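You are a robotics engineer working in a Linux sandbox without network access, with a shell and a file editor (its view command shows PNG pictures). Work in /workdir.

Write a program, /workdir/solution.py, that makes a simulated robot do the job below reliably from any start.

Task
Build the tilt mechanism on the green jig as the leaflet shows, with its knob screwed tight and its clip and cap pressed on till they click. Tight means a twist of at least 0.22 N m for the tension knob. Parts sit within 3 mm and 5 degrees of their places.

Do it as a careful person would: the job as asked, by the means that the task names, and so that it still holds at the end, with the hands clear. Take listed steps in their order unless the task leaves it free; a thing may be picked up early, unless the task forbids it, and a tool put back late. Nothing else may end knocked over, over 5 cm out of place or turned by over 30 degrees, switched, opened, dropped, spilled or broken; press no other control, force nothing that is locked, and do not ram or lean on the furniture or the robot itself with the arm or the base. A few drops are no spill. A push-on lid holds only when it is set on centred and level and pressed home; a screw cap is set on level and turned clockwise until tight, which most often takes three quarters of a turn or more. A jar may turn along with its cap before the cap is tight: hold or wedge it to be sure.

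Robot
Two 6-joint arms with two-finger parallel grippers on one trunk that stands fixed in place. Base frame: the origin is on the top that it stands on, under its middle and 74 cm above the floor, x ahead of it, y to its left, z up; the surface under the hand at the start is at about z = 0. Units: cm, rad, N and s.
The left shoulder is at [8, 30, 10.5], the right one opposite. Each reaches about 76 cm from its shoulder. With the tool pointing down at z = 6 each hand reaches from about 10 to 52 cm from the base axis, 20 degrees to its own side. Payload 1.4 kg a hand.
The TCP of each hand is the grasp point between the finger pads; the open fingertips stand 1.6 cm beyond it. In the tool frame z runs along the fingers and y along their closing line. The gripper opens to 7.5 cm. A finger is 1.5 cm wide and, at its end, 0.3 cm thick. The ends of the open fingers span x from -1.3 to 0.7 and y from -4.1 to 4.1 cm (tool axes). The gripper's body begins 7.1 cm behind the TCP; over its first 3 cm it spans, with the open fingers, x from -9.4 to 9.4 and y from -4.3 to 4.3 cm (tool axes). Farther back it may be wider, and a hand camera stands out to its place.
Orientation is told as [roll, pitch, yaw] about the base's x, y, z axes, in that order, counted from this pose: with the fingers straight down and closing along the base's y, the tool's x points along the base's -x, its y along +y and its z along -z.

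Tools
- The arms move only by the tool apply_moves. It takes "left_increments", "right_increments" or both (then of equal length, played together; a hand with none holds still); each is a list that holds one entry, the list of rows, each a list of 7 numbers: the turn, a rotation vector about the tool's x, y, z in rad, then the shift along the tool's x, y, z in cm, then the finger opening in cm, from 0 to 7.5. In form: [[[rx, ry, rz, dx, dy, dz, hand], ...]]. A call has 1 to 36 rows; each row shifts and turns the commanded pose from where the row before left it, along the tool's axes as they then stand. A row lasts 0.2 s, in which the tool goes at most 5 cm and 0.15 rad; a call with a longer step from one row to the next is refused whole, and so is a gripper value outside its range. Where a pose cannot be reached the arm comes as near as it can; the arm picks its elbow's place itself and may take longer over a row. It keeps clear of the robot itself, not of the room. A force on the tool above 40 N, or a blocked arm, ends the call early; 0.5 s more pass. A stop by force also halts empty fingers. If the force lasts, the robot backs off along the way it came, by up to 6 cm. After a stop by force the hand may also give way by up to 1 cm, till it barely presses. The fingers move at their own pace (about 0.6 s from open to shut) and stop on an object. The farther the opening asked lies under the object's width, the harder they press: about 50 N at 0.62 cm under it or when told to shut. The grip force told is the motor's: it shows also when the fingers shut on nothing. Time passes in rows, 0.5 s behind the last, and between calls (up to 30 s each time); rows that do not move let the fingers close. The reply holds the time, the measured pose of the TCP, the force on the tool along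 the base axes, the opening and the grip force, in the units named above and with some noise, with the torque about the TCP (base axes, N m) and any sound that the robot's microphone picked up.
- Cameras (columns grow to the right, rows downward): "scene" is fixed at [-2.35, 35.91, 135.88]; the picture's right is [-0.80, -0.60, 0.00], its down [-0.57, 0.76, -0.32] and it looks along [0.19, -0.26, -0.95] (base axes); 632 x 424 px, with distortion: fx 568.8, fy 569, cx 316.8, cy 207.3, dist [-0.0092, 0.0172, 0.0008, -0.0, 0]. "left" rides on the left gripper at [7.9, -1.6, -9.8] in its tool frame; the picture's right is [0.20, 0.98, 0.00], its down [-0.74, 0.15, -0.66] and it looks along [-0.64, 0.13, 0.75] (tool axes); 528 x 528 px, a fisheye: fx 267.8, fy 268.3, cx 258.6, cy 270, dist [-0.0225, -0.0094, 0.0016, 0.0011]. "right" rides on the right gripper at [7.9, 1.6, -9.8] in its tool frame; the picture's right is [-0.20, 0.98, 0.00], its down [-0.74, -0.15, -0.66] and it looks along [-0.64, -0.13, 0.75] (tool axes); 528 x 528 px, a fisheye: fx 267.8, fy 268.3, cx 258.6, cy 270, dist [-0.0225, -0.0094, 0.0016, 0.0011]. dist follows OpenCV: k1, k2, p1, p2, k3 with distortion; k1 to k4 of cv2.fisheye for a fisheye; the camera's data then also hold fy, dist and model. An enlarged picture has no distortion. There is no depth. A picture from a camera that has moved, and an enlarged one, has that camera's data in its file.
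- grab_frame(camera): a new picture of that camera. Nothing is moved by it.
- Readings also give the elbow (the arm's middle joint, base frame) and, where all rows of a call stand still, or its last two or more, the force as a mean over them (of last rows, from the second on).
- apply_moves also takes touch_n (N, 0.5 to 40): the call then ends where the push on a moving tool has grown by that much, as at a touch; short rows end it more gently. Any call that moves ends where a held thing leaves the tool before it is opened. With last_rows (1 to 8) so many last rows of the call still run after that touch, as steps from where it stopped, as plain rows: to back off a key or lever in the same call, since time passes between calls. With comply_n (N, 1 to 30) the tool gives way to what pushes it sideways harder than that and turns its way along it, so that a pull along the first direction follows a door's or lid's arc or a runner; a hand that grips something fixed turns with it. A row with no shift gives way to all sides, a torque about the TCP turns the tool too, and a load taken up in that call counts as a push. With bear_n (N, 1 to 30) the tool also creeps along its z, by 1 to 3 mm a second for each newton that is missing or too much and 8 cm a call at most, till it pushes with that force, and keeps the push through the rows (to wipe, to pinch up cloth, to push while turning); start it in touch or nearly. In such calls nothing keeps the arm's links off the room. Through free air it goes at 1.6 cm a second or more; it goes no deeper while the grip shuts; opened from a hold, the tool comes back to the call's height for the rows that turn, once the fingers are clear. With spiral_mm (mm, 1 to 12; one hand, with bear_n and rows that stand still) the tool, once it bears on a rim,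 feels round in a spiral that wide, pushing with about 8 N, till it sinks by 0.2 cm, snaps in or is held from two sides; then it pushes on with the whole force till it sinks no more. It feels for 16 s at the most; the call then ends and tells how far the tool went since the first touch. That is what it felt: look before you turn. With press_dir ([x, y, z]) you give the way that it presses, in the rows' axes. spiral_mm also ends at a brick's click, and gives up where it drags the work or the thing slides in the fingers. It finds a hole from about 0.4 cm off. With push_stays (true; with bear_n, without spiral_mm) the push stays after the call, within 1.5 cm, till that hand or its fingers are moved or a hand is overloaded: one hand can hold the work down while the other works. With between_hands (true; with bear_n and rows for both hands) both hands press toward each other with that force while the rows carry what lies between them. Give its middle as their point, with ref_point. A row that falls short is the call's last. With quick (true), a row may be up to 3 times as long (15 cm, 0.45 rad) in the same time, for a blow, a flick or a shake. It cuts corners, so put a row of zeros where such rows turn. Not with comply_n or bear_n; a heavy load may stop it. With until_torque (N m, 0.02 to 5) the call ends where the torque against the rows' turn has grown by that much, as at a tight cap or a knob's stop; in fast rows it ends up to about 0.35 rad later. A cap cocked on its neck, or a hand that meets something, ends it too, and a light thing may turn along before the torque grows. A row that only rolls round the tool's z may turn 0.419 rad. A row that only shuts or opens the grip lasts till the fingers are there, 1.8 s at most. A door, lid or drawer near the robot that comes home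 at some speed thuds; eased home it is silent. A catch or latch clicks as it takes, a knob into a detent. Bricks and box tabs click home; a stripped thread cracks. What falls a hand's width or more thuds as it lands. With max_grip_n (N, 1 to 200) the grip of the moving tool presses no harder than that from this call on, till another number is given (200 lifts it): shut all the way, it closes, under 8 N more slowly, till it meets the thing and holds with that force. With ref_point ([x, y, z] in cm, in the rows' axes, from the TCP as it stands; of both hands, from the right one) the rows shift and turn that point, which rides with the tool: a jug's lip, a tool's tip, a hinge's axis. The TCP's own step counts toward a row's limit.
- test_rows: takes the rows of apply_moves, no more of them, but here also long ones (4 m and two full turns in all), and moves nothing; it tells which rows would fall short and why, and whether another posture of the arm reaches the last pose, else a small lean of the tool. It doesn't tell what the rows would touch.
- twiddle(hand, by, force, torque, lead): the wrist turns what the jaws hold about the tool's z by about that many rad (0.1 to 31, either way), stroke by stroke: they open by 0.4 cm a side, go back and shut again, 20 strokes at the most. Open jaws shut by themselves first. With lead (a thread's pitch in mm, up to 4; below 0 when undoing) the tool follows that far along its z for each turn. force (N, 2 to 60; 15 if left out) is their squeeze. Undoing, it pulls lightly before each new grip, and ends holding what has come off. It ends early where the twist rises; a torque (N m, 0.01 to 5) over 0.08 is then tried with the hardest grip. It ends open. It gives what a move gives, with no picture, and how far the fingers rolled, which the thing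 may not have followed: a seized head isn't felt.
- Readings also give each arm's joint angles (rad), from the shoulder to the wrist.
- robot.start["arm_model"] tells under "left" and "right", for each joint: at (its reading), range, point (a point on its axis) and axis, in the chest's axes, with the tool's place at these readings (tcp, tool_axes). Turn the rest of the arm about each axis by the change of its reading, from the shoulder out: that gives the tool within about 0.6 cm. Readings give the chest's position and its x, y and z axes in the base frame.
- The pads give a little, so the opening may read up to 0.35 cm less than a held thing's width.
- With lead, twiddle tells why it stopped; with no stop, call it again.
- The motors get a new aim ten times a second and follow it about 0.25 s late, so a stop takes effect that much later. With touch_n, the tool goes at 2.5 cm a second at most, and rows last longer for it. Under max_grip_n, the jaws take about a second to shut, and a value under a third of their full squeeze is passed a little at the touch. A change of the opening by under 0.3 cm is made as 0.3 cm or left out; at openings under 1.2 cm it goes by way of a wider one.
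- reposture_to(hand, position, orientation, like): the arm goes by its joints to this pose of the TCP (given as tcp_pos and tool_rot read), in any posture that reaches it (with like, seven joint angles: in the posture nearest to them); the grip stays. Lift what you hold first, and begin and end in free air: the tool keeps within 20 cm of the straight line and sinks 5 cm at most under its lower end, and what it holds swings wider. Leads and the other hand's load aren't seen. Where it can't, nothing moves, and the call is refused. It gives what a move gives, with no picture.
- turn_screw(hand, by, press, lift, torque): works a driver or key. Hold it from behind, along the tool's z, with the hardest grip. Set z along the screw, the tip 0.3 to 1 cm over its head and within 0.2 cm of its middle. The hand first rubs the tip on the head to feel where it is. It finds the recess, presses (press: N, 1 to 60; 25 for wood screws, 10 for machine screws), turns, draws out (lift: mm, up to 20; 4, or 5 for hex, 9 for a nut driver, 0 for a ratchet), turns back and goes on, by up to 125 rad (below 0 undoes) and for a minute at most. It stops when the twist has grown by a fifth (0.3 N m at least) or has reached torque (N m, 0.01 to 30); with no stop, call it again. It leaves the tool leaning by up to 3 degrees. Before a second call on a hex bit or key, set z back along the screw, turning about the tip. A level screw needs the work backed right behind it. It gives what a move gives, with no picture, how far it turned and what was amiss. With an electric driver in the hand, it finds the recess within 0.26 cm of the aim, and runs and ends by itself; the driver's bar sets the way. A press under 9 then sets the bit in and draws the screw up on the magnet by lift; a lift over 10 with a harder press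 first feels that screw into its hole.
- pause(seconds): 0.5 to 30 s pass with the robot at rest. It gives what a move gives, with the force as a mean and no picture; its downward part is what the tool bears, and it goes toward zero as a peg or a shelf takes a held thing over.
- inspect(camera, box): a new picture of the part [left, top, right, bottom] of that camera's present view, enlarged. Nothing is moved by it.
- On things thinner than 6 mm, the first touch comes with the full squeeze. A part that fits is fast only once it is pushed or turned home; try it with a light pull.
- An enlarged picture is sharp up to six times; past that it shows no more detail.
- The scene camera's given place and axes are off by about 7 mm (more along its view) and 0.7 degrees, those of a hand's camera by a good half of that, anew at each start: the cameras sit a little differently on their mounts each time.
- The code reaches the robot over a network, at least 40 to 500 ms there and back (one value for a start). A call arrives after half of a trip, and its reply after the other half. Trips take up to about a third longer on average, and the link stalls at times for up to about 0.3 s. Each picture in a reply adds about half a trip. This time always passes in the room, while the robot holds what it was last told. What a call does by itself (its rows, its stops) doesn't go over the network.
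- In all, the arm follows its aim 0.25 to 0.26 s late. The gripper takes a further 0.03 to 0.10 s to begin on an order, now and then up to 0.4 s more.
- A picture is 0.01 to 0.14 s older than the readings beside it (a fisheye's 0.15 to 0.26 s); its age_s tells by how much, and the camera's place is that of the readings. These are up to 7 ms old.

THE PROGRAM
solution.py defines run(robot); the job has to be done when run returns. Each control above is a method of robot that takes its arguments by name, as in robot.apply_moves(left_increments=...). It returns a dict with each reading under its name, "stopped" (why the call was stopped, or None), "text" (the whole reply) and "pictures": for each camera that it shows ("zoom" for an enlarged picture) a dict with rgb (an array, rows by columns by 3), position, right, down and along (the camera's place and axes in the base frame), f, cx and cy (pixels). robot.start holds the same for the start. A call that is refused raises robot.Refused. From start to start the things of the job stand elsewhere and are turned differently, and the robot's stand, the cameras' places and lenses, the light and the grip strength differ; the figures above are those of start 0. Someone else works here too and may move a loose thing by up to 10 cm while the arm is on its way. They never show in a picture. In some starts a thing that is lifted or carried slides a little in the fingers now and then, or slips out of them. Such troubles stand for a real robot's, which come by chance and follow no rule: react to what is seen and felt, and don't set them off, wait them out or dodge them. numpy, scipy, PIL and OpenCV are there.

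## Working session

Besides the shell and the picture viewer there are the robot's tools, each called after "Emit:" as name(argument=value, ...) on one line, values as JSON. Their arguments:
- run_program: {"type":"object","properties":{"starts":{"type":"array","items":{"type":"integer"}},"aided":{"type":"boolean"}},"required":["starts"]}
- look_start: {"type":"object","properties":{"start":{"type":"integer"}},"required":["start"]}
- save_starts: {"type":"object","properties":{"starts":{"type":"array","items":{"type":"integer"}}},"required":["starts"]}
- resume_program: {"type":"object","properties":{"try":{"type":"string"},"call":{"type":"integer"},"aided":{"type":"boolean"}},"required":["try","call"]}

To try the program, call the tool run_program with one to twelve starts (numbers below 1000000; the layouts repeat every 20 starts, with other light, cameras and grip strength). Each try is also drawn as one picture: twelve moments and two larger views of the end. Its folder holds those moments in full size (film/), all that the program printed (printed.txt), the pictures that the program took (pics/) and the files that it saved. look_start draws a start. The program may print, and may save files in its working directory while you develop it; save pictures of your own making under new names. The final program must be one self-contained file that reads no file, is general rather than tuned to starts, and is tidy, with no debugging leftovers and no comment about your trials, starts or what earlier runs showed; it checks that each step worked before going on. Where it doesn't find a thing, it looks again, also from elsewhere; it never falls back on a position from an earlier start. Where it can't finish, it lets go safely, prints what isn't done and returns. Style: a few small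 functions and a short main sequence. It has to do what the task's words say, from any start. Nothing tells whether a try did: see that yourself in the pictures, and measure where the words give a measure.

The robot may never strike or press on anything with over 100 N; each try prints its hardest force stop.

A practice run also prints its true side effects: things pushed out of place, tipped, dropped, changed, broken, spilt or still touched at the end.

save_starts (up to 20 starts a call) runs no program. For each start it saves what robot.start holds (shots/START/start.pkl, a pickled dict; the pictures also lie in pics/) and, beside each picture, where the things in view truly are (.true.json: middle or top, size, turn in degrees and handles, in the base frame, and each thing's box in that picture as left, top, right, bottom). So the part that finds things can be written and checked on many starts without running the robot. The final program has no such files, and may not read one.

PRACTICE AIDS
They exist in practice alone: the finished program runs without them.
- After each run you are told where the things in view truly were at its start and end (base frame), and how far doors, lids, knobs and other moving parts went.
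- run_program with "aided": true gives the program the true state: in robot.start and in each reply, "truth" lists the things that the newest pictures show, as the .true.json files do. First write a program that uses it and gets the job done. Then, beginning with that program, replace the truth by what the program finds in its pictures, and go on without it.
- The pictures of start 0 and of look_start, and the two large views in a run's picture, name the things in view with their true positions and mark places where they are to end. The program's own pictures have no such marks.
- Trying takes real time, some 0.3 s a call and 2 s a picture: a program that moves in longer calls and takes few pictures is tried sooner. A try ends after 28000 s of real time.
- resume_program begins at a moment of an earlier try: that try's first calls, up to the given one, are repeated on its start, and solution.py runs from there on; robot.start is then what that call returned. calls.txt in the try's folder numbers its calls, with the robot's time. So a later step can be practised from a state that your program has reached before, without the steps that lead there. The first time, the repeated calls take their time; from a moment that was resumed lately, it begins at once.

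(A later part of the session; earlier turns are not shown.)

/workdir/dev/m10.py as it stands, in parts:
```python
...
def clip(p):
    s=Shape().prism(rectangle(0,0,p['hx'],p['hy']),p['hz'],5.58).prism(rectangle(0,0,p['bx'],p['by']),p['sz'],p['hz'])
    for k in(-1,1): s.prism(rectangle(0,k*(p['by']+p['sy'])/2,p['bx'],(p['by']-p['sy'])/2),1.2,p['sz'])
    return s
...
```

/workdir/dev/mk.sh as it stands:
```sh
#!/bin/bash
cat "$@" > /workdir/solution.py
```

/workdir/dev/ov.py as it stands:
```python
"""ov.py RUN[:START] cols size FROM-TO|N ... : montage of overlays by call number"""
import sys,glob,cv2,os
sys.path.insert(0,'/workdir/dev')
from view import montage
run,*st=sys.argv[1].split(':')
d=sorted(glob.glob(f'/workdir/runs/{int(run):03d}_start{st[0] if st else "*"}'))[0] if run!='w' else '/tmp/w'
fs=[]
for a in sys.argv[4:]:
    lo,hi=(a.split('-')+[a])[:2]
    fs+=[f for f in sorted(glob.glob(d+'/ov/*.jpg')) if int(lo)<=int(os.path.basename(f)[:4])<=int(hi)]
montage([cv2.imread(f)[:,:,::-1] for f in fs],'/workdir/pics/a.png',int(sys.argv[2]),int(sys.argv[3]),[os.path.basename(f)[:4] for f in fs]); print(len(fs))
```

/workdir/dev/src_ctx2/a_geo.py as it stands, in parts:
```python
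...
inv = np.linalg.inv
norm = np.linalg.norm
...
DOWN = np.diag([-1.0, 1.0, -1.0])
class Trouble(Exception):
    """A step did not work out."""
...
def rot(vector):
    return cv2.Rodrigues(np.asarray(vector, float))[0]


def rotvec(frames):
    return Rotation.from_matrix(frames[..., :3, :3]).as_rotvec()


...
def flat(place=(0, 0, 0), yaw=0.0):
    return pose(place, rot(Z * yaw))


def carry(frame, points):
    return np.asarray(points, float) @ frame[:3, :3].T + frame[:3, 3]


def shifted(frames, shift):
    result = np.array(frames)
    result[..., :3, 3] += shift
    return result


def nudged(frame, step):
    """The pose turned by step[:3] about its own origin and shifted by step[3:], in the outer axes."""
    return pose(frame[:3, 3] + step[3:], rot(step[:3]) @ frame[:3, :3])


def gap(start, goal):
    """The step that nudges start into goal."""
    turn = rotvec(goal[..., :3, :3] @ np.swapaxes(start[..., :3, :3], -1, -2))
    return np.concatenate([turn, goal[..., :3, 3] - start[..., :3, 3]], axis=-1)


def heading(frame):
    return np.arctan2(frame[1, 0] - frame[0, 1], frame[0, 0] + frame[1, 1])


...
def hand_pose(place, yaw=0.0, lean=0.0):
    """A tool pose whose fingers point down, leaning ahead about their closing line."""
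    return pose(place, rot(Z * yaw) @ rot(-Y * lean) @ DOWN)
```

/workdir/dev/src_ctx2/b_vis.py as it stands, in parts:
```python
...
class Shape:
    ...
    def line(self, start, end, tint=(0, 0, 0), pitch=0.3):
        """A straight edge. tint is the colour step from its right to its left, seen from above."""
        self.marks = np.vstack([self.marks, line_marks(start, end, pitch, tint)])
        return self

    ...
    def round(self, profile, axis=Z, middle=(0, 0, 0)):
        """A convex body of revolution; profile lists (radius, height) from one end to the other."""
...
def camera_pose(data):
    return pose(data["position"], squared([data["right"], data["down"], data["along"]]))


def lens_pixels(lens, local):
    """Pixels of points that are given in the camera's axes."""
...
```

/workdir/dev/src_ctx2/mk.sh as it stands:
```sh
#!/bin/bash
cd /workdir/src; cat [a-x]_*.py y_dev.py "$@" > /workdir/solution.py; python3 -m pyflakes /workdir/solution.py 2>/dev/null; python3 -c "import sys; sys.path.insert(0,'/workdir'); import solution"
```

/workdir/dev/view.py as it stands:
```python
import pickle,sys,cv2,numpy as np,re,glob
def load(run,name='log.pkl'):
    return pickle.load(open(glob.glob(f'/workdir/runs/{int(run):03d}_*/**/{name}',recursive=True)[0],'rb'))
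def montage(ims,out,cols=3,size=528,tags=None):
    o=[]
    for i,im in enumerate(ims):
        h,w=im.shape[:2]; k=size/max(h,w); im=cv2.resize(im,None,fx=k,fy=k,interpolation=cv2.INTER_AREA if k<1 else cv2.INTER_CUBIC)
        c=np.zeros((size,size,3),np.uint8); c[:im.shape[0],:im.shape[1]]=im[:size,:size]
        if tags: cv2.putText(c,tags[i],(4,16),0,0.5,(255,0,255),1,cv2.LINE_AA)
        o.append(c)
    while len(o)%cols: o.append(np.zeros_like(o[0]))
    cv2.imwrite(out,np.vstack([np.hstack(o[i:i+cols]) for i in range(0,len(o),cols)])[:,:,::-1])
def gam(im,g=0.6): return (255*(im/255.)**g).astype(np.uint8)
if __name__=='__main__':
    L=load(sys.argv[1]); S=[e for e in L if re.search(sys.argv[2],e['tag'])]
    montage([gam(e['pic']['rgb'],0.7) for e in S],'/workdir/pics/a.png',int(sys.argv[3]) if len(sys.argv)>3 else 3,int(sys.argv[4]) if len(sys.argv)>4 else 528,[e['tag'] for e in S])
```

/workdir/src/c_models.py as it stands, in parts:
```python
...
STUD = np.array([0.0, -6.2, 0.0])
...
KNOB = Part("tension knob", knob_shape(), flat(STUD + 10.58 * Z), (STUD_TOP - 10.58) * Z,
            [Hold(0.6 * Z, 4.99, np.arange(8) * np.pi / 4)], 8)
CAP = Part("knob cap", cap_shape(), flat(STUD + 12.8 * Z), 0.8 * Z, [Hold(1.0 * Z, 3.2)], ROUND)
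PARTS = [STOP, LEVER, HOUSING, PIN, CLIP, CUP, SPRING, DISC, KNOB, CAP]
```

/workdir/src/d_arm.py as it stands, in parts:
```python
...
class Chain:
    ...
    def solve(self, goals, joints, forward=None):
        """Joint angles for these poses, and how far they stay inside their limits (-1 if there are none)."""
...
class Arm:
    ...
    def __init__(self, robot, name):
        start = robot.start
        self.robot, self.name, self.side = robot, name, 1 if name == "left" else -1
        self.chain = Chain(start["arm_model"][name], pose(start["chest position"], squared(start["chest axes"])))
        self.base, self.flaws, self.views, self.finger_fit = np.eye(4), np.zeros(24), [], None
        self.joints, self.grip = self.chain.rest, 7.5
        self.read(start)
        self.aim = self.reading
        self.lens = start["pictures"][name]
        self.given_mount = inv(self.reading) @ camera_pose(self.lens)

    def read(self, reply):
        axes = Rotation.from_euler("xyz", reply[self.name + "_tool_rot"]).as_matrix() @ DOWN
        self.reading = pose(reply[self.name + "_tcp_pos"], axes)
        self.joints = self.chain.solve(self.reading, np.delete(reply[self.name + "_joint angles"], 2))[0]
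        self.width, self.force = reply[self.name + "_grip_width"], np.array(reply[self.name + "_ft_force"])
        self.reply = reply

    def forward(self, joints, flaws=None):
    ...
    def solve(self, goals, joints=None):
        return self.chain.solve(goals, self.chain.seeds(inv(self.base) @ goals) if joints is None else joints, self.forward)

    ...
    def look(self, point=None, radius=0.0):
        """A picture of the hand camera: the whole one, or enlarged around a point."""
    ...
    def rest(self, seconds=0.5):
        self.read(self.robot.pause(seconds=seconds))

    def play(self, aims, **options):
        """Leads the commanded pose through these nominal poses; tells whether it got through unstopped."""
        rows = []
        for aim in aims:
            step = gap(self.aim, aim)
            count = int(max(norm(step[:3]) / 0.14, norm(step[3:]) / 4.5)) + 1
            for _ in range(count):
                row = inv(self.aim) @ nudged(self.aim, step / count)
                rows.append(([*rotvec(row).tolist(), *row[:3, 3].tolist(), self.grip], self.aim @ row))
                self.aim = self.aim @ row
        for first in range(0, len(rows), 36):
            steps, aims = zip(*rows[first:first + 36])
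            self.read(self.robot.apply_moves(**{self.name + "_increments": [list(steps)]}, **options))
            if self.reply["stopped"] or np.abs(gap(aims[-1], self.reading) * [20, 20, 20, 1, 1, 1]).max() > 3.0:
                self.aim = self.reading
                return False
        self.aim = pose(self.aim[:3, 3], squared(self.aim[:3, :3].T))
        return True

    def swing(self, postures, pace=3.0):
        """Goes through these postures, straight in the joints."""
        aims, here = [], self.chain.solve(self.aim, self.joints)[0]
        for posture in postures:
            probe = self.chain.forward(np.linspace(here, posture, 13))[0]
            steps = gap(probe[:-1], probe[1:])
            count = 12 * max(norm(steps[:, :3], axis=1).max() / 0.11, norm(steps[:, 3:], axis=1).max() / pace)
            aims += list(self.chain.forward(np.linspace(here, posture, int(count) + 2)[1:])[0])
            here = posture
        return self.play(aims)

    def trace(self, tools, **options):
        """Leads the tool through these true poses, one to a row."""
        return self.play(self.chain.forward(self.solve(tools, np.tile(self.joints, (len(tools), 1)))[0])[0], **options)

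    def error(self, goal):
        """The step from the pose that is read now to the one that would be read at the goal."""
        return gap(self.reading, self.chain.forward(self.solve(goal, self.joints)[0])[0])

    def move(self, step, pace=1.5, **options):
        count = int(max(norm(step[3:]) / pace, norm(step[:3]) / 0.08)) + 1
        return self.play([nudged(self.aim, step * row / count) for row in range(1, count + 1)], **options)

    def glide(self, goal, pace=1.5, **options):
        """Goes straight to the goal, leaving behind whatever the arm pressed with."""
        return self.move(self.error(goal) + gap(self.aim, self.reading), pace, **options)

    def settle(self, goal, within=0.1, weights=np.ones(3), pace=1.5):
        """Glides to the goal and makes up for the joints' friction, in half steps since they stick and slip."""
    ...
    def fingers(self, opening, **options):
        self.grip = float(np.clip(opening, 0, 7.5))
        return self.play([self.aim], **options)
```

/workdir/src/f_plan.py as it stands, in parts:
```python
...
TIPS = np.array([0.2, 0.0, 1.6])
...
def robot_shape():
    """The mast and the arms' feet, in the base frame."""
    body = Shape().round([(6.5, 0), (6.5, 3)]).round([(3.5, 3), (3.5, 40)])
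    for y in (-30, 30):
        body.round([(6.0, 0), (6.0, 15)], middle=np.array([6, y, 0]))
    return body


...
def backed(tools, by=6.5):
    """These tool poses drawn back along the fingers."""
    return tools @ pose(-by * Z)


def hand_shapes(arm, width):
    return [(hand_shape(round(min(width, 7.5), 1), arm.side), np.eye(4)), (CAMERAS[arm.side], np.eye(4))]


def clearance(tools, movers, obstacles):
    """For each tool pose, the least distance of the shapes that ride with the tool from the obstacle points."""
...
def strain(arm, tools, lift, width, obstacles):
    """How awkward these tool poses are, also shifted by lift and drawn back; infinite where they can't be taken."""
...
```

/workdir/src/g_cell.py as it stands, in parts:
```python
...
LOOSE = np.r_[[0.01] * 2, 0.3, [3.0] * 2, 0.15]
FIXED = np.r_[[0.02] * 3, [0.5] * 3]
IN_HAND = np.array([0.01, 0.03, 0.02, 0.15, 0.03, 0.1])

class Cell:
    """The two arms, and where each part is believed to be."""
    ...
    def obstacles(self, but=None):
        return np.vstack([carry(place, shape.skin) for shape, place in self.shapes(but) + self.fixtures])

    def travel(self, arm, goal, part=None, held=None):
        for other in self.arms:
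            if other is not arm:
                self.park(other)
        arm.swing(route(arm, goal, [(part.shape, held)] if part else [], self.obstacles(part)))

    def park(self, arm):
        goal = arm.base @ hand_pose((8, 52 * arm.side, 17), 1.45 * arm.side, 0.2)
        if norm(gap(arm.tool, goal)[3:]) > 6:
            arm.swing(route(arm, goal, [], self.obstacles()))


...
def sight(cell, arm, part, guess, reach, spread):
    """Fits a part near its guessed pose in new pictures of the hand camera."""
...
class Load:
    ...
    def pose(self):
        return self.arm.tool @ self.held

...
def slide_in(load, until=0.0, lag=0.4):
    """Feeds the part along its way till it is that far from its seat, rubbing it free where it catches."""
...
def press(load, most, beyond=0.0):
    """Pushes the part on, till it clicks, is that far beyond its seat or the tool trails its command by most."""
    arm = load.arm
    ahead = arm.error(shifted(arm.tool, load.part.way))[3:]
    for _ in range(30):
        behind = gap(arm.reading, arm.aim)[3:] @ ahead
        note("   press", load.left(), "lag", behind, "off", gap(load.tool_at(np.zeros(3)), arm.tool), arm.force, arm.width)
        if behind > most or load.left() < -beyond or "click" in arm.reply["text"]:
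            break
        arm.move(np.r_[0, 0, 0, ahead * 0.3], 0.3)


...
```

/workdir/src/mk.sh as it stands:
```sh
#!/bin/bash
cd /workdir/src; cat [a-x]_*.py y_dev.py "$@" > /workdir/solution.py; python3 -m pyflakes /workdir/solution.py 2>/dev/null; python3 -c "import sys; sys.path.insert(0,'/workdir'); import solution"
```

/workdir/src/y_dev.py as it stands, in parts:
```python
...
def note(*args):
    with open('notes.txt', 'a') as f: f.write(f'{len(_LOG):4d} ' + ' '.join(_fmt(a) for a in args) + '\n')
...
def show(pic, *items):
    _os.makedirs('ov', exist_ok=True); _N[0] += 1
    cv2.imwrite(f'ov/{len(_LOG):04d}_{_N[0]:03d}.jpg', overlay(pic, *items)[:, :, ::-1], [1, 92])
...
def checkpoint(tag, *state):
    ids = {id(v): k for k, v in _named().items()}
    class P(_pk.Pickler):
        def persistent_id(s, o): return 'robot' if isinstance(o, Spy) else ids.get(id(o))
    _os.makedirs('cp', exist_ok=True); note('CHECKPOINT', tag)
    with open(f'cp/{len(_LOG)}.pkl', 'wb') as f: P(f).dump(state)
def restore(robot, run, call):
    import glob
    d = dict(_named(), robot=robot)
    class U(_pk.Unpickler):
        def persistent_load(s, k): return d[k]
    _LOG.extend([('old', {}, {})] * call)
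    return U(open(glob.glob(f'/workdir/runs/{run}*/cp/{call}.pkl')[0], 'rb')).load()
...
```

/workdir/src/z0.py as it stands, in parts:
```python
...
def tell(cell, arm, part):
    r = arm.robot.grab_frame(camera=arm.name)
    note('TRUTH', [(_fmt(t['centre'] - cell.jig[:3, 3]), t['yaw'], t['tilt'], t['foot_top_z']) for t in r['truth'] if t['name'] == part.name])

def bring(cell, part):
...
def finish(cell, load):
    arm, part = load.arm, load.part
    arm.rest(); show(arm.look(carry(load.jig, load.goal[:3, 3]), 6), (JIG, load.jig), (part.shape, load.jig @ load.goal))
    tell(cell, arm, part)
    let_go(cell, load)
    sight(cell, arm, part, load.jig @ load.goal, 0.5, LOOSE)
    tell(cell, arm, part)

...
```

```bash
cd /workdir; grep -E " back " runs/014_start0/notes.txt | cut -c1-120 | awk 'NR%3==1'; head -3 runs/014_start0/calls.txt; tail -2 runs/014_start0/calls.txt; cd src; cat > z2.py <<'E'
def circling(load, tool, angles):
    axis = load.jig @ pose(STUD)
    return np.array([axis @ flat(yaw=angle) @ inv(axis) @ tool for angle in angles])
def job(robot):
    cell, load = restore(robot, '014', 738); arm = load.arm
    def rep(tag):
        r = robot.grab_frame(camera='right'); t = [t for t in r['truth'] if t['name'] == KNOB.name][0]
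        note(tag, 'yaw', np.degrees(heading(arm.tool @ pose(axes=DOWN))), 'lag', gap(arm.reading, arm.aim), arm.force, np.array(arm.reply['right_wrist_torque']), arm.width, t['yaw'], t['foot_top_z'])
    tool = load.jig @ hand_pose(STUD + 11.9 * Z, .58, 0.45) @ pose(-TIPS)
    arm.fingers(0, max_grip_n=200); rep('shut')
    arm.trace(circling(load, shifted(tool, -0.3 * Z), np.linspace(0.9, 0.4, 6)[1:])); rep('turned')
    for a in np.arange(0.35, -0.95, -0.05):
        arm.trace(circling(load, shifted(tool, -0.3 * Z), [a, a, a])); rep('step')
E
./mk.sh z0.py z2.py
```

```text
 598 back yaw 84.70 lag [0.22 -0.04 0.30 -0.14 0.16 -0.23] tips [0.08 -6.29 12.13] [-5.10 -1.60 -3.50] [-0.03 -0.06 -0.0
 619 back yaw 84.68 lag [0.11 0.07 0.35 -0.10 0.18 -0.15] tips [0.05 -6.31 12.05] [-6.80 -2.00 -3.30] [-0.01 -0.06 -0.01
 640 back yaw 84.47 lag [0.25 0.43 0.64 -0.05 0.13 -0.26] tips [0.01 -6.26 12.16] [-5.50 -2.90 -2.90] [-0.04 -0.05 -0.05
 661 back yaw 84.73 lag [0.24 0.32 0.36 -0.07 0.17 -0.23] tips [0.02 -6.30 12.13] [-7.20 -2.90 -2.70] [-0.04 -0.02 -0.03
 682 back yaw 84.59 lag [0.42 0.42 0.52 0.03 0.23 -0.37] tips [-0.07 -6.37 12.27] [-5.10 -1.80 -2.60] [-0.02 -0.05 -0.06
 703 back yaw 84.68 lag [0.25 0.53 0.46 0.09 0.25 -0.36] tips [-0.13 -6.38 12.26] [-5.50 -2.80 -4.10] [-0.01 -0.05 0.00]
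 724 back yaw 84.36 lag [0.20 0.64 0.80 0.13 0.31 -0.52] tips [-0.17 -6.44 12.42] [-5.00 -1.60 -2.10] [-0.02 -0.03 -0.06
1 4.6 s apply_moves
2 5.8 s apply_moves
3 7.0 s pause
741 898.9 s grab_frame
742 899.1 s grab_frame
```

Emit:
resume_program(try="014_start0", call=738, aided=true)

```text
start 0: the program ran to its end; ended at 934 s after 56 calls; force stops 0; side effects: tm knob is still touched; picture: runs/015_start0/film.png
truly, at the start (base frame, cm): rubber stop middle [30.2, 16.3, 0.7], turned -146.0 degrees; height lever middle [27.5, 36.7, 0.7], turned -161.0 degrees; rocker housing middle [49.9, 32.4, 2.6], turned 78.0 degrees; pivot pin middle [34.2, -20.2, 2.6], turned -101.0 degrees; spring cup middle [21.8, -9.9, 0.6], turned -140.0 degrees; tension spring middle [9.6, -15.9, 2.0], turned -120.0 degrees; thrust disc middle [27.1, -36.6, 0.5], turned -142.0 degrees; pin clip middle [33.4, -24.9, 3.8], turned -101.0 degrees; tension knob middle [47.5, -23.8, 1.5], turned 35.0 degrees; knob cap middle [22.3, -1.3, 0.9], turned 166.0 degrees; pin rest middle [33.9, -22.6, 1.4], turned -101.0 degrees; mounting plate middle [41.4, -2.0, 6.6], turned -90.0 degrees; stock box middle [69.9, 45.0, 4.5], turned -87.0 degrees; stock box middle [68.9, -48.0, 5.0], turned -92.0 degrees; tilt mechanism leaflet middle [65.0, -2.6, 13.3], turned -92.0 degrees
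truly, at the end (base frame, cm): height lever middle [36.0, 2.0, 2.0], turned -90.0 degrees; rocker housing middle [41.5, -2.0, 5.4], turned -91.0 degrees; pivot pin middle [41.3, -2.5, 3.9], turned -90.0 degrees; spring cup middle [41.3, -8.3, 6.0], turned -150.0 degrees; tension spring middle [41.3, -8.3, 7.7], turned -121.0 degrees; thrust disc middle [41.4, -8.2, 10.1], turned -77.0 degrees; pin clip middle [45.2, -2.6, 4.1], turned -88.0 degrees; tension knob middle [41.3, -8.2, 12.1], turned 52.0 degrees; knob cap middle [22.3, -1.3, 0.9], turned 166.0 degrees; mounting plate middle [41.4, -2.0, 6.6], turned -90.0 degrees; pin rest middle [33.9, -22.6, 1.4], turned -101.0 degrees; tilt mechanism leaflet middle [65.0, -2.6, 13.3], turned -92.0 degrees
```

```bash
cd /workdir; cat runs/015_start0/notes.txt | cut -c1-200
```

```text
 740 shut yaw 84.65 lag [0.14 0.64 0.51 0.09 0.24 -0.52] [4.40 2.30 5.10] [-0.11 0.10 -0.02] 4.72 136.00 [10.6, 13.6]
 742 turned yaw 57.21 lag [-0.11 0.63 -0.73 0.15 0.16 -0.74] [2.10 0.40 8.30] [-0.03 -0.32 0.13] 4.72 109.00 [10.6, 13.6]
 744 step yaw 54.40 lag [-0.06 0.63 -0.79 0.15 0.17 -0.72] [-2.40 -2.10 3.10] [-0.03 -0.26 0.10] 4.72 106.00 [10.6, 13.6]
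 746 step yaw 51.66 lag [0.12 0.52 -0.91 0.19 0.13 -0.72] [0.40 -1.10 5.60] [-0.06 -0.16 0.10] 4.72 104.00 [10.6, 13.6]
 748 step yaw 48.76 lag [-0.04 0.54 -0.90 0.17 0.16 -0.71] [-0.20 -0.50 5.40] [-0.08 -0.14 0.10] 4.72 101.00 [10.6, 13.6]
 750 step yaw 45.85 lag [0.12 0.41 -0.85 0.18 0.15 -0.71] [0.00 -0.70 6.10] [-0.10 -0.14 0.17] 4.72 98.00 [10.6, 13.6]
 752 step yaw 42.98 lag [0.04 0.53 -0.85 0.17 0.15 -0.70] [-4.80 -3.20 1.70] [0.02 -0.11 0.16] 4.72 95.00 [10.6, 13.6]
 754 step yaw 40.35 lag [0.08 0.52 -1.08 0.18 0.17 -0.71] [2.50 0.40 6.60] [-0.06 0.03 0.17] 4.72 92.00 [10.6, 13.6]
 756 step yaw 37.64 lag [0.27 0.48 -1.20 0.17 0.16 -0.70] [-3.80 -3.80 2.00] [0.05 -0.09 0.18] 4.72 90.00 [10.6, 13.6]
 758 step yaw 34.86 lag [0.15 0.50 -1.30 0.17 0.14 -0.71] [-3.90 -4.10 2.00] [0.02 -0.06 0.21] 4.72 87.00 [10.6, 13.6]
 760 step yaw 31.88 lag [0.06 0.68 -1.19 0.18 0.14 -0.71] [2.10 1.10 8.20] [-0.04 0.11 0.24] 4.72 84.00 [10.6, 13.6]
 762 step yaw 29.25 lag [0.22 0.48 -1.42 0.17 0.13 -0.71] [-4.40 -3.40 2.10] [0.04 -0.03 0.22] 4.72 81.00 [10.6, 13.6]
 764 step yaw 26.61 lag [0.20 0.57 -1.64 0.18 0.11 -0.72] [-4.60 -4.20 2.00] [0.07 -0.06 0.24] 4.72 79.00 [10.6, 13.6]
 766 step yaw 23.78 lag [0.38 0.49 -1.65 0.20 0.11 -0.72] [-3.40 -4.70 2.70] [0.18 0.05 0.35] 4.72 76.00 [10.6, 13.6]
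 768 step yaw 21.06 lag [0.19 0.75 -1.81 0.21 0.12 -0.72] [2.90 -0.80 8.60] [0.13 0.19 0.38] 4.72 73.00 [10.6, 13.6]
 770 step yaw 18.60 lag [0.25 0.69 -2.21 0.21 0.12 -0.71] [1.60 -1.10 7.80] [0.14 0.20 0.37] 4.72 71.00 [10.6, 13.6]
 772 step yaw 16.05 lag [0.43 0.59 -2.50 0.20 0.14 -0.71] [2.20 0.10 8.70] [0.11 0.17 0.48] 4.72 69.00 [10.6, 13.6]
 774 step yaw 13.61 lag [0.33 0.66 -2.95 0.18 0.16 -0.72] [-3.30 -3.80 2.70] [0.05 0.00 0.54] 4.72 66.00 [10.6, 13.6]
 776 step yaw 11.09 lag [0.38 0.59 -3.29 0.17 0.19 -0.72] [-4.50 -4.10 2.30] [0.04 0.06 0.56] 4.72 64.00 [10.6, 13.6]
 778 step yaw 8.43 lag [0.54 0.47 -3.46 0.20 0.17 -0.72] [-3.10 -5.30 1.10] [0.03 0.07 0.60] 4.72 61.00 [10.6, 13.6]
 780 step yaw 5.74 lag [0.59 0.22 -3.63 0.21 0.13 -0.71] [-4.10 -4.50 3.00] [0.11 0.05 0.67] 4.72 59.00 [10.6, 13.6]
 782 step yaw 3.27 lag [0.58 0.54 -4.03 0.24 0.11 -0.72] [-1.90 -5.30 3.40] [0.48 0.12 0.82] 4.72 56.00 [10.6, 13.6]
 784 step yaw 0.55 lag [0.72 0.28 -4.14 0.24 0.11 -0.73] [-0.10 -3.80 4.50] [0.49 0.18 0.91] 4.70 54.00 [10.6, 13.6]
 786 step yaw -2.98 lag [0.43 0.26 -3.55 0.28 0.14 -0.69] [-4.00 -5.00 3.40] [0.27 0.08 0.70] 4.68 52.00 [10.6, 13.6]
 788 step yaw -8.84 lag [-0.23 -0.20 -0.69 0.42 0.15 -0.70] [1.80 2.40 11.10] [-0.15 0.18 0.00] 4.50 52.00 [10.6, 13.6]
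 790 step yaw -10.65 lag [-0.21 -0.60 -1.72 0.53 0.07 -0.70] [-2.80 -4.50 3.90] [0.42 0.07 0.33] 4.46 52.00 [10.6, 13.6]
 792 step yaw -12.42 lag [0.05 -0.30 -2.76 0.50 0.06 -0.71] [-4.20 -4.80 4.00] [0.44 0.12 0.54] 4.42 52.00 [10.6, 13.6]
 794 step yaw -14.30 lag [0.25 -0.12 -3.71 0.43 0.02 -0.68] [-3.10 -6.80 2.50] [0.71 0.06 0.86] 4.40 52.00 [10.6, 13.6]
 794 real time 314.60 cpu 1.26
```

```bash
cd /workdir/src; python3 - <<'E'
s=open('d_arm.py').read()
old=s[s.index('    def play(self'):s.index('    def swing(self')]
new='''    def row_to(self, aim):
        """The row that takes the commanded pose to aim, rounded as the robot takes it."""
        step = inv(self.aim) @ aim
        turn, shift = rotvec(step).round(3), step[:3, 3].round(2)
        self.aim = self.aim @ pose(shift, rot(turn))
        return [*turn.tolist(), *shift.tolist(), self.grip], self.aim

    def play(self, aims, **options):
        """Leads the commanded pose through these nominal poses; tells whether it got through unstopped."""
        rows = []
        for aim in aims:
            start, step = self.aim, gap(self.aim, aim)
            count = int(max(norm(step[:3]) / 0.145, norm(step[3:]) / 4.5)) + 1
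            rows += [self.row_to(nudged(start, step * (row + 1) / count)) for row in range(count)]
        for first in range(0, len(rows), 36):
            steps, aims = zip(*rows[first:first + 36])
            self.read(self.robot.apply_moves(**{self.name + "_increments": [list(steps)]}, **options))
            if self.reply["stopped"] or np.abs(gap(aims[-1], self.reading) * [20, 20, 20, 1, 1, 1]).max() > 3.0:
                self.aim = self.reading
                return False
        return True

'''
s=s.replace(old,new)
s=s.replace('''        self.reply = reply
''','''        self.torque = np.array(reply[self.name + "_wrist_torque"])
        self.sounds += [line for line in reply["text"].splitlines() if line.startswith("heard")]
        self.reply = reply
''')
s=s.replace("self.joints, self.grip = self.chain.rest, 7.5","self.joints, self.grip, self.sounds = self.chain.rest, 7.5, []")
open('d_arm.py','w').write(s)
s=open('g_cell.py').read()
s=s.replace('''or "click" in arm.reply["text"]:''','''or arm.sounds:''')
s=s.replace('''    ahead = arm.error(shifted(arm.tool, load.part.way))[3:]
    for _ in range(30):''','''    ahead, arm.sounds = arm.error(shifted(arm.tool, load.part.way))[3:], []
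    for _ in range(30):''')
s+='''def circling(cell, load, tool):
    """The tool's pose turned clockwise about the stud, in steps of 0.07 rad, as far as the arm can take it."""
    axis = load.jig @ pose(STUD)
    tools = np.array([axis @ flat(yaw=-0.07 * step) @ inv(axis) @ tool for step in range(40)])
    good = (load.arm.solve(tools)[1] > 0.12) & (clearance(tools, hand_shapes(load.arm, 6.0), cell.obstacles(KNOB)) > 0.5)
    return tools[:np.argmin(np.r_[good, False])]


def tighten(arm, stroke):
    """Turns on in small steps along the stroke while the twist is high; tells whether the knob got tight."""
    nearest = np.argmin(norm(gap(stroke, arm.tool)[:, :3], axis=1))
    for count, tool in enumerate(stroke[nearest + 1:]):
        arm.trace(tool[None])
        arm.rest()
        note("   twist", arm.torque, gap(arm.reading, arm.aim), arm.width)
        if arm.torque[2] > TIGHT or (count > 1 and arm.torque[2] < TIGHT / 3):
            break
    return arm.torque[2] > TIGHT


def screw(cell, load):
    """Turns the knob down the stud, stroke by stroke, until it is tight."""
    arm = load.arm
    grips = [load.jig @ hand_pose(STUD + 11.6 * Z, yaw, 0.45) @ pose(-TIPS) for yaw in np.arange(-0.6, 2.4, 0.1)]
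    stroke = max((circling(cell, load, tool) for tool in grips), key=len)
    note("stroke", len(stroke), heading(stroke[0] @ pose(axes=DOWN)))
    first = circling(cell, load, shifted(arm.tool, -0.4 * Z))
    if len(first) > 2:
        arm.trace(first[2::2], until_torque=0.35)
    for _ in range(int(60 / 0.07 / len(stroke))):
        arm.glide(arm.tool)
        arm.fingers(6.0)
        arm.trace(shifted(stroke, 0.3 * Z)[np.argmin(norm(gap(stroke, arm.tool)[:, :3], axis=1))::-2])
        arm.fingers(0)
        free = arm.trace(stroke[2::2], until_torque=0.35)
        note("turned", free, arm.torque, gap(arm.reading, arm.aim), arm.width)
        if not free and tighten(arm, stroke):
            return
    raise Trouble("the tension knob doesn't get tight")


'''
s=s.replace('''IN_HAND = np''','''TIGHT = 0.55
IN_HAND = np''')
open('g_cell.py','w').write(s)
E
cat > z2.py <<'E'
def job(robot):
    cell, load = restore(robot, '012', 592); arm = load.arm
    for a in cell.arms: a.sounds = []
    screw(cell, load)
    tell(cell, arm, KNOB)
    arm.glide(arm.tool); arm.fingers(6.0); arm.glide(backed(arm.tool))
    cell.places[KNOB] = sight(cell, arm, KNOB, load.jig @ load.goal, 0.9, LOOSE).pose
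    tell(cell, arm, KNOB)
    checkpoint('cap', cell)
    load = bring(cell, CAP)
    checkpoint('cap aligned', cell, load)
    slide_in(load, 0.4); press(load, 2.6, 0.8)
    finish(cell, load)
    for a in cell.arms: cell.park(a)
E
./mk.sh z0.py z2.py
```

```text
(no output)
```

Emit:
resume_program(try="012_start0", call=592, aided=true)

```text
start 0: the program ran to its end; ended at 885 s after 141 calls; force stops 0; side effects: none; picture: runs/016_start0/film.png
truly, at the start (base frame, cm): rubber stop middle [30.2, 16.3, 0.7], turned -146.0 degrees; height lever middle [27.5, 36.7, 0.7], turned -161.0 degrees; rocker housing middle [49.9, 32.4, 2.6], turned 78.0 degrees; pivot pin middle [34.2, -20.2, 2.6], turned -101.0 degrees; spring cup middle [21.8, -9.9, 0.6], turned -140.0 degrees; tension spring middle [9.6, -15.9, 2.0], turned -120.0 degrees; thrust disc middle [27.1, -36.6, 0.5], turned -142.0 degrees; pin clip middle [33.4, -24.9, 3.8], turned -101.0 degrees; tension knob middle [47.5, -23.8, 1.5], turned 35.0 degrees; knob cap middle [22.3, -1.3, 0.9], turned 166.0 degrees; pin rest middle [33.9, -22.6, 1.4], turned -101.0 degrees; mounting plate middle [41.4, -2.0, 6.6], turned -90.0 degrees; stock box middle [69.9, 45.0, 4.5], turned -87.0 degrees; stock box middle [68.9, -48.0, 5.0], turned -92.0 degrees; tilt mechanism leaflet middle [65.0, -2.6, 13.3], turned -92.0 degrees
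truly, at the end (base frame, cm): height lever middle [36.1, 1.9, 2.0], turned -90.0 degrees; rocker housing middle [41.5, -2.0, 5.4], turned -90.0 degrees; pivot pin middle [41.4, -2.5, 3.9], turned -90.0 degrees; spring cup middle [41.5, -8.3, 6.0], turned -149.0 degrees; tension spring middle [41.4, -8.3, 7.7], turned -119.0 degrees; pin clip middle [45.3, -2.5, 4.1], turned -88.0 degrees; tension knob middle [41.5, -8.2, 12.1], turned 60.0 degrees; knob cap middle [41.4, -8.2, 13.8], turned 135.0 degrees; pin rest middle [33.9, -22.6, 1.4], turned -101.0 degrees
```

```bash
cd /workdir; cat runs/016_start0/notes.txt | sed -E 's/off \[[^]]*\]//' | cut -c1-170
```

```text
 592 stroke 37 1.80
 598 turned True [0.14 0.03 0.05] [-0.22 0.05 -0.54 0.06 0.16 -0.47] 4.68
 603 turned True [0.80 -0.84 0.05] [-0.43 -0.29 0.92 -0.01 0.10 -0.32] 4.46
 608 turned True [0.71 -0.43 0.01] [-0.51 -0.30 0.49 0.09 0.03 -0.39] 4.72
 613 turned True [0.18 -0.07 0.09] [-0.66 -0.25 -0.10 0.06 0.08 -0.44] 4.80
 618 turned True [0.01 0.28 0.04] [-0.33 0.07 -0.31 0.00 0.12 -0.44] 4.76
 623 turned True [0.09 0.13 0.08] [0.02 0.01 -0.21 0.02 0.11 -0.53] 4.54
 628 turned True [0.14 0.07 0.03] [-0.25 0.01 -0.20 0.03 0.09 -0.44] 4.52
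 633 turned True [0.11 0.07 0.06] [-0.59 -0.16 -0.39 0.07 0.09 -0.46] 4.72
 638 turned True [0.20 0.02 0.09] [-0.36 -0.05 -0.22 0.05 0.09 -0.43] 4.78
 643 turned True [0.37 -0.34 0.05] [-0.40 -0.17 0.26 0.03 0.12 -0.40] 4.74
 648 turned True [0.32 -0.19 0.08] [-0.40 -0.17 -0.43 0.06 0.10 -0.48] 4.46
 653 turned True [0.23 -0.02 0.10] [-0.51 -0.22 -0.34 0.04 0.10 -0.53] 4.56
 658 turned True [0.67 -0.56 0.04] [-0.51 -0.30 0.37 0.01 0.10 -0.47] 4.72
 663 turned True [0.57 -0.52 0.08] [-0.52 -0.07 0.24 0.05 0.08 -0.43] 4.78
 668    >> apply_moves stopped in row 9 (right hand): the torque grew by the amount asked; the commanded pose is now the measured one
 668 turned False [0.11 0.09 -0.11] [0.00 0.00 0.00 0.00 0.00 0.00] 4.66
 670    twist [0.37 0.20 0.36] [0.09 0.46 -2.75 0.08 0.09 -0.32] 4.66
 672    twist [0.42 0.21 0.46] [0.27 0.57 -3.00 0.08 0.10 -0.32] 4.66
 674    twist [0.32 -0.01 0.53] [0.36 0.21 -3.93 0.06 0.13 -0.31] 4.66
 676    twist [0.38 0.01 0.65] [0.43 0.36 -4.26 0.04 0.10 -0.36] 4.66
 677 TRUTH [('[0.00 -6.20 12.10]', 60.0, 0, [10.6, 13.6])]
 682 sight tension knob 0.62 [-0.01 0.12 14.42 0.27 0.06 -0.23] 10.35
 683 TRUTH [('[0.00 -6.20 12.10]', 60.0, 0, [10.6, 13.6])]
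 683 CHECKPOINT cap
 683 plan knob cap 1.26 right 3.20 1.06 0.45 [0.00 -6.20 12.80]
 688 sight knob cap 0.44 [0.07 -0.13 0.00 -0.04 0.49 0.07] 0.07
 692 sight knob cap 0.72 [0.21 -0.14 0.00 0.00 0.00 -0.00] 0.07
 698 grip 3.04 50.20 [0.50 0.00 0.00] [0.68 -0.02 2.50]
 701 sight knob cap 0.90 [0.68 -0.19 0.00 -0.02 -0.06 0.08] 2.56
 701 in hand [-0.13 -0.58 0.07 0.03 0.00 -0.09] 3.04 [-0.50 1.00 -1.90]
 706 align 0.88 0.88 jig [0.04 0.10 -0.05 0.06 -0.13 -0.09] held [-0.00 -0.03 0.00 0.03 -0.00 -0.04] miss [-0.20 0.17 0.57]
 712 align 0.88 0.86 jig [0.14 0.15 -0.14 0.08 -0.18 -0.08] held [0.02 0.19 -0.05 0.02 0.00 -0.02] miss [-0.01 0.06 -0.05]
 712 CHECKPOINT cap aligned
 712    push 0.70 lag 0.00  [-0.10 0.40 -1.30] 3.04
 713    push 0.18 lag -0.02  [4.40 1.90 3.30] 3.04
 714    push -0.21 lag 0.08  [5.30 2.10 5.90] 3.04
 714    press 0.19 lag -0.08  [5.30 2.10 5.90] 3.04
 715    press 0.14 lag 0.17  [3.70 0.70 6.70] 3.04
 716    press 0.06 lag 0.39  [2.20 1.20 10.50] 3.04
 717    press -0.03 lag 0.60  [-0.10 0.60 14.30] 3.04
 718    press -0.09 lag 0.85  [-2.90 -1.00 17.50] 3.04
 719    press -0.16 lag 1.08  [-3.80 -1.60 20.50] 3.04
 720    press -0.28 lag 1.26  [-5.20 -3.90 22.00] 3.04
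 721    press -0.52 lag 1.32  [-5.30 -2.90 22.20] 3.04
 722    press -0.74 lag 1.40  [-6.20 -3.90 25.90] 3.04
 723    press -0.88 lag 1.56  [-6.80 -4.00 28.90] 3.04
 726 TRUTH [('[0.00 -6.20 13.80]', 135.0, 2, [12.9, 14.8])]
 731 sight knob cap 0.57 [0.08 0.02 -0.00 0.08 0.26 0.03] 12.73
 732 TRUTH [('[0.00 -6.20 13.80]', 135.0, 0, [12.9, 14.7])]
 733 real time 259.80 cpu 3.85
```

```bash
cd /workdir/src; cat > z2.py <<'E'
def thumb(cell, load, top):
    arm = load.arm
    arm.fingers(0)
    yaw = heading(arm.tool @ pose(axes=DOWN))
    tools = np.array([load.jig @ hand_pose(top, yaw, lean) @ pose(-TIPS) for lean in np.arange(0.05, 0.6, 0.05)])
    cost = strain(arm, tools, 1.0 * Z, 0.0, cell.obstacles(load.part)) + np.arange(len(tools)) * 0.1
    note(cost); tool = tools[np.argmin(cost)]
    arm.glide(shifted(tool, 1.5 * Z))
    arm.settle(shifted(tool, 0.6 * Z), 0.1)
    ahead, arm.sounds = arm.error(shifted(arm.tool, -Z))[3:], []
    for _ in range(30):
        behind = gap(arm.reading, arm.aim)[3:] @ ahead
        note("   thumb", "lag", behind, "off", gap(tool, arm.tool), arm.force, arm.width)
        if behind > 3.2 or arm.sounds or not arm.move(np.r_[0, 0, 0, ahead * 0.25], 0.3): break
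    tell(cell, arm, load.part)
    arm.rest(); show(arm.look(top, 5), (load.part.shape, load.jig @ load.goal))
    arm.glide(shifted(arm.tool, 1.0 * Z)); arm.glide(backed(arm.tool))
    tell(cell, arm, load.part)
def job(robot):
    cell, load = restore(robot, '016', 712); arm = load.arm
    slide_in(load, 0.4); press(load, 0.6, 0.5)
    finish(cell, load)
    thumb(cell, load, STUD + 14.7 * Z)
    for a in cell.arms: cell.park(a)
E
./mk.sh z0.py z2.py
```

```text
(no output)
```

Emit:
resume_program(try="016_start0", call=712, aided=true)

```text
start 0: the program ran to its end; ended at 893 s after 31 calls; force stops 0; side effects: none; picture: runs/017_start0/film.png
truly, at the start (base frame, cm): rubber stop middle [30.2, 16.3, 0.7], turned -146.0 degrees; height lever middle [27.5, 36.7, 0.7], turned -161.0 degrees; rocker housing middle [49.9, 32.4, 2.6], turned 78.0 degrees; pivot pin middle [34.2, -20.2, 2.6], turned -101.0 degrees; spring cup middle [21.8, -9.9, 0.6], turned -140.0 degrees; tension spring middle [9.6, -15.9, 2.0], turned -120.0 degrees; thrust disc middle [27.1, -36.6, 0.5], turned -142.0 degrees; pin clip middle [33.4, -24.9, 3.8], turned -101.0 degrees; tension knob middle [47.5, -23.8, 1.5], turned 35.0 degrees; knob cap middle [22.3, -1.3, 0.9], turned 166.0 degrees; pin rest middle [33.9, -22.6, 1.4], turned -101.0 degrees; mounting plate middle [41.4, -2.0, 6.6], turned -90.0 degrees; stock box middle [69.9, 45.0, 4.5], turned -87.0 degrees; stock box middle [68.9, -48.0, 5.0], turned -92.0 degrees; tilt mechanism leaflet middle [65.0, -2.6, 13.3], turned -92.0 degrees
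truly, at the end (base frame, cm): height lever middle [36.1, 1.9, 2.0], turned -90.0 degrees; rocker housing middle [41.5, -2.0, 5.4], turned -90.0 degrees; pivot pin middle [41.4, -2.5, 3.9], turned -90.0 degrees; spring cup middle [41.5, -8.3, 6.0], turned -149.0 degrees; tension spring middle [41.4, -8.3, 7.7], turned -119.0 degrees; thrust disc middle [41.5, -8.2, 10.1], turned -76.0 degrees; pin clip middle [45.3, -2.5, 4.1], turned -88.0 degrees; tension knob middle [41.4, -8.2, 12.1], turned 60.0 degrees; knob cap middle [41.4, -8.2, 13.7], turned 135.0 degrees; pin rest middle [33.9, -22.6, 1.4], turned -101.0 degrees
```

```bash
cd /workdir; cat runs/017_start0/notes.txt | cut -c1-170; python3 dev/ov.py 17 3 500 700-800
```

```text
 712    push 0.70 lag 0.00 off [-0.30 0.04 0.55 -0.00 0.07 0.70] [-0.10 0.40 -1.30] 3.04
 713    push 0.23 lag 0.03 off [-0.39 0.18 0.55 -0.10 0.13 0.23] [3.90 2.00 1.90] 3.04
 714    push -0.21 lag 0.08 off [-0.29 0.11 0.57 -0.06 0.17 -0.21] [5.40 3.10 5.00] 3.04
 714    press 0.19 lag -0.08 off [-0.29 0.11 0.57 -0.06 0.17 0.19] [5.40 3.10 5.00] 3.04
 715    press 0.14 lag 0.17 off [-0.11 -0.18 0.57 -0.06 0.15 0.14] [2.50 2.40 6.60] 3.04
 716    press 0.06 lag 0.39 off [0.13 -0.56 0.46 -0.07 0.14 0.05] [2.00 1.20 10.00] 3.04
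 717    press -0.02 lag 0.62 off [0.28 -0.80 0.46 -0.06 0.09 -0.02] [0.00 0.40 13.30] 3.04
 720 TRUTH [('[0.10 -6.20 13.80]', 135.0, 1, [12.9, 14.8])]
 725 sight knob cap 0.54 [0.05 -0.01 -0.00 0.15 0.20 0.02] 12.72
 726 TRUTH [('[0.10 -6.20 13.80]', 135.0, 0, [12.9, 14.7])]
 727 [inf inf inf inf inf inf 1.91 1.06 0.98 1.17 1.35]
 731    thumb lag -0.12 off [0.07 -0.03 0.31 -0.04 -0.04 0.63] [2.40 1.60 1.20] 0.00
 732    thumb lag -0.11 off [0.03 -0.06 0.17 -0.10 -0.15 0.40] [3.20 3.00 2.60] 0.00
 733    thumb lag 0.03 off [0.12 -0.20 0.17 -0.08 -0.14 0.29] [5.30 3.00 5.60] 0.00
 734    thumb lag 0.18 off [0.22 -0.54 0.24 -0.09 -0.09 0.19] [2.10 1.70 9.20] 0.00
 735    thumb lag 0.35 off [0.31 -0.68 0.24 -0.11 -0.12 0.11] [1.00 -0.30 9.50] 0.00
 736    >> apply_moves heard: snap
 736    thumb lag 0.51 off [0.31 -0.68 0.24 -0.13 -0.13 0.02] [0.20 0.80 13.20] 0.00
 737 TRUTH [('[0.00 -6.20 13.70]', 135.0, 0, [12.8, 14.6])]
 742 TRUTH [('[0.00 -6.20 13.70]', 135.0, 0, [12.8, 14.6])]
 743 real time 211.24 cpu 0.88
3
```

View /workdir/pics/a.png

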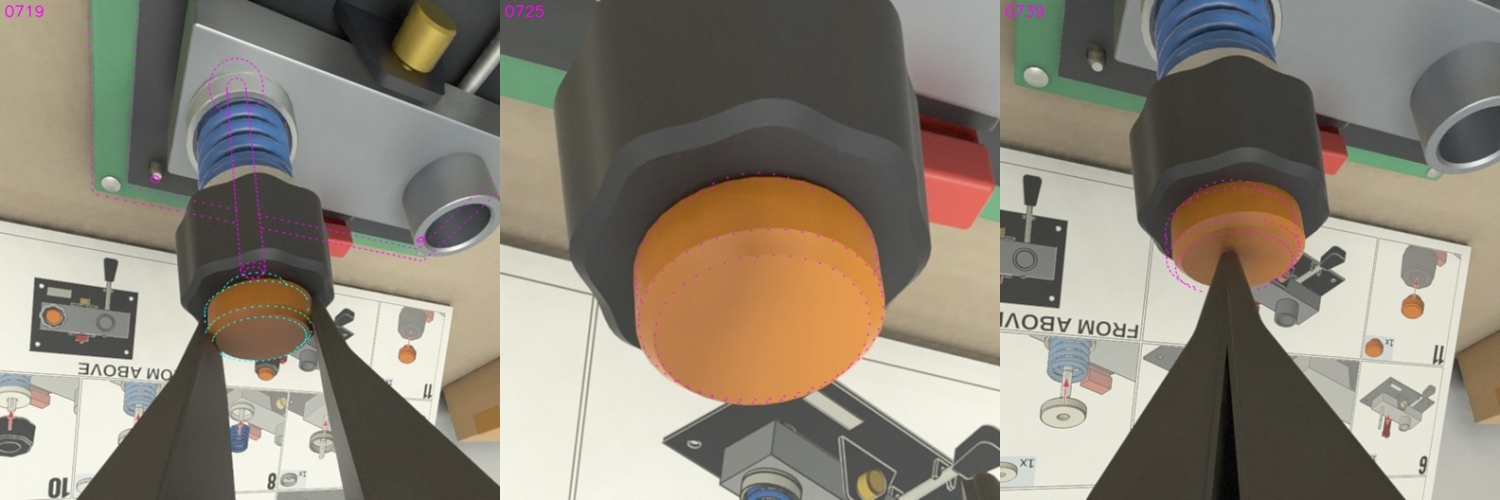

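```bash
cd /workdir/src; cat > z2.py <<'E'
def scene_zoom(robot, lens, point, radius):
    local = carry(inv(camera_pose(lens)), [point])
    size = np.array(lens["rgb"].shape[1::-1])
    half = np.clip(lens["f"] * radius / local[0, 2], size.min() / 12, size.min() / 2)
    middle = np.clip(lens_pixels(lens, local)[0], half, size - half)
    return robot.inspect(camera="scene", box=np.r_[middle - half, middle + half].round().astype(int).tolist())
def view_of(arm, point):
    out = point - carry(arm.base, arm.chain.points[0])
    tools = []
    for height, lean in itertools.product((30, 26, 22), (0.2, 0.35, 0.05, 0.5, -0.1, 0.65)):
        axes = hand_pose(Z, np.arctan2(out[1], out[0]), lean)[:3, :3]
        ray = axes @ (-0.25, 0, 0.97)
        tools.append(pose(point + ray * height / ray[2] - axes @ arm.given_mount[:3, 3], axes))
    tools = np.array(tools); good = (arm.solve(tools)[1] > 0.08) & (tools[:, 2, 3] > 14)
    return tools[good]
def job(robot):
    cell = Cell(robot)
    cell.fixtures = [(robot_shape(), np.eye(4))]
    cell.shapes = lambda but=None: []
    for arm in cell.arms: cell.park(arm)
    robot.pause(seconds=0.5)
    r = robot.grab_frame(camera='scene'); lens = r['pictures']['scene']
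    for t in r['truth']:
        if t['name'] == 'mounting plate': scene_zoom(robot, lens, [*t['centre'][:2], 1], 18)
        elif t['name'] in [p.name for p in PARTS] and t['name'] != 'pin clip': scene_zoom(robot, lens, t['centre'], max(t['size']) / 2 + 5)
    for arm in cell.arms:
        for p in ((22, 48), (46, 42), (50, 22), (17, 10)):
            tools = view_of(arm, np.array([p[0], p[1] * arm.side, 0.]))
            note(p, len(tools))
            if len(tools): cell.travel(arm, tools[0]); arm.rest(); arm.look()
E
./mk.sh z0.py z2.py
```

```text
(no output)
```

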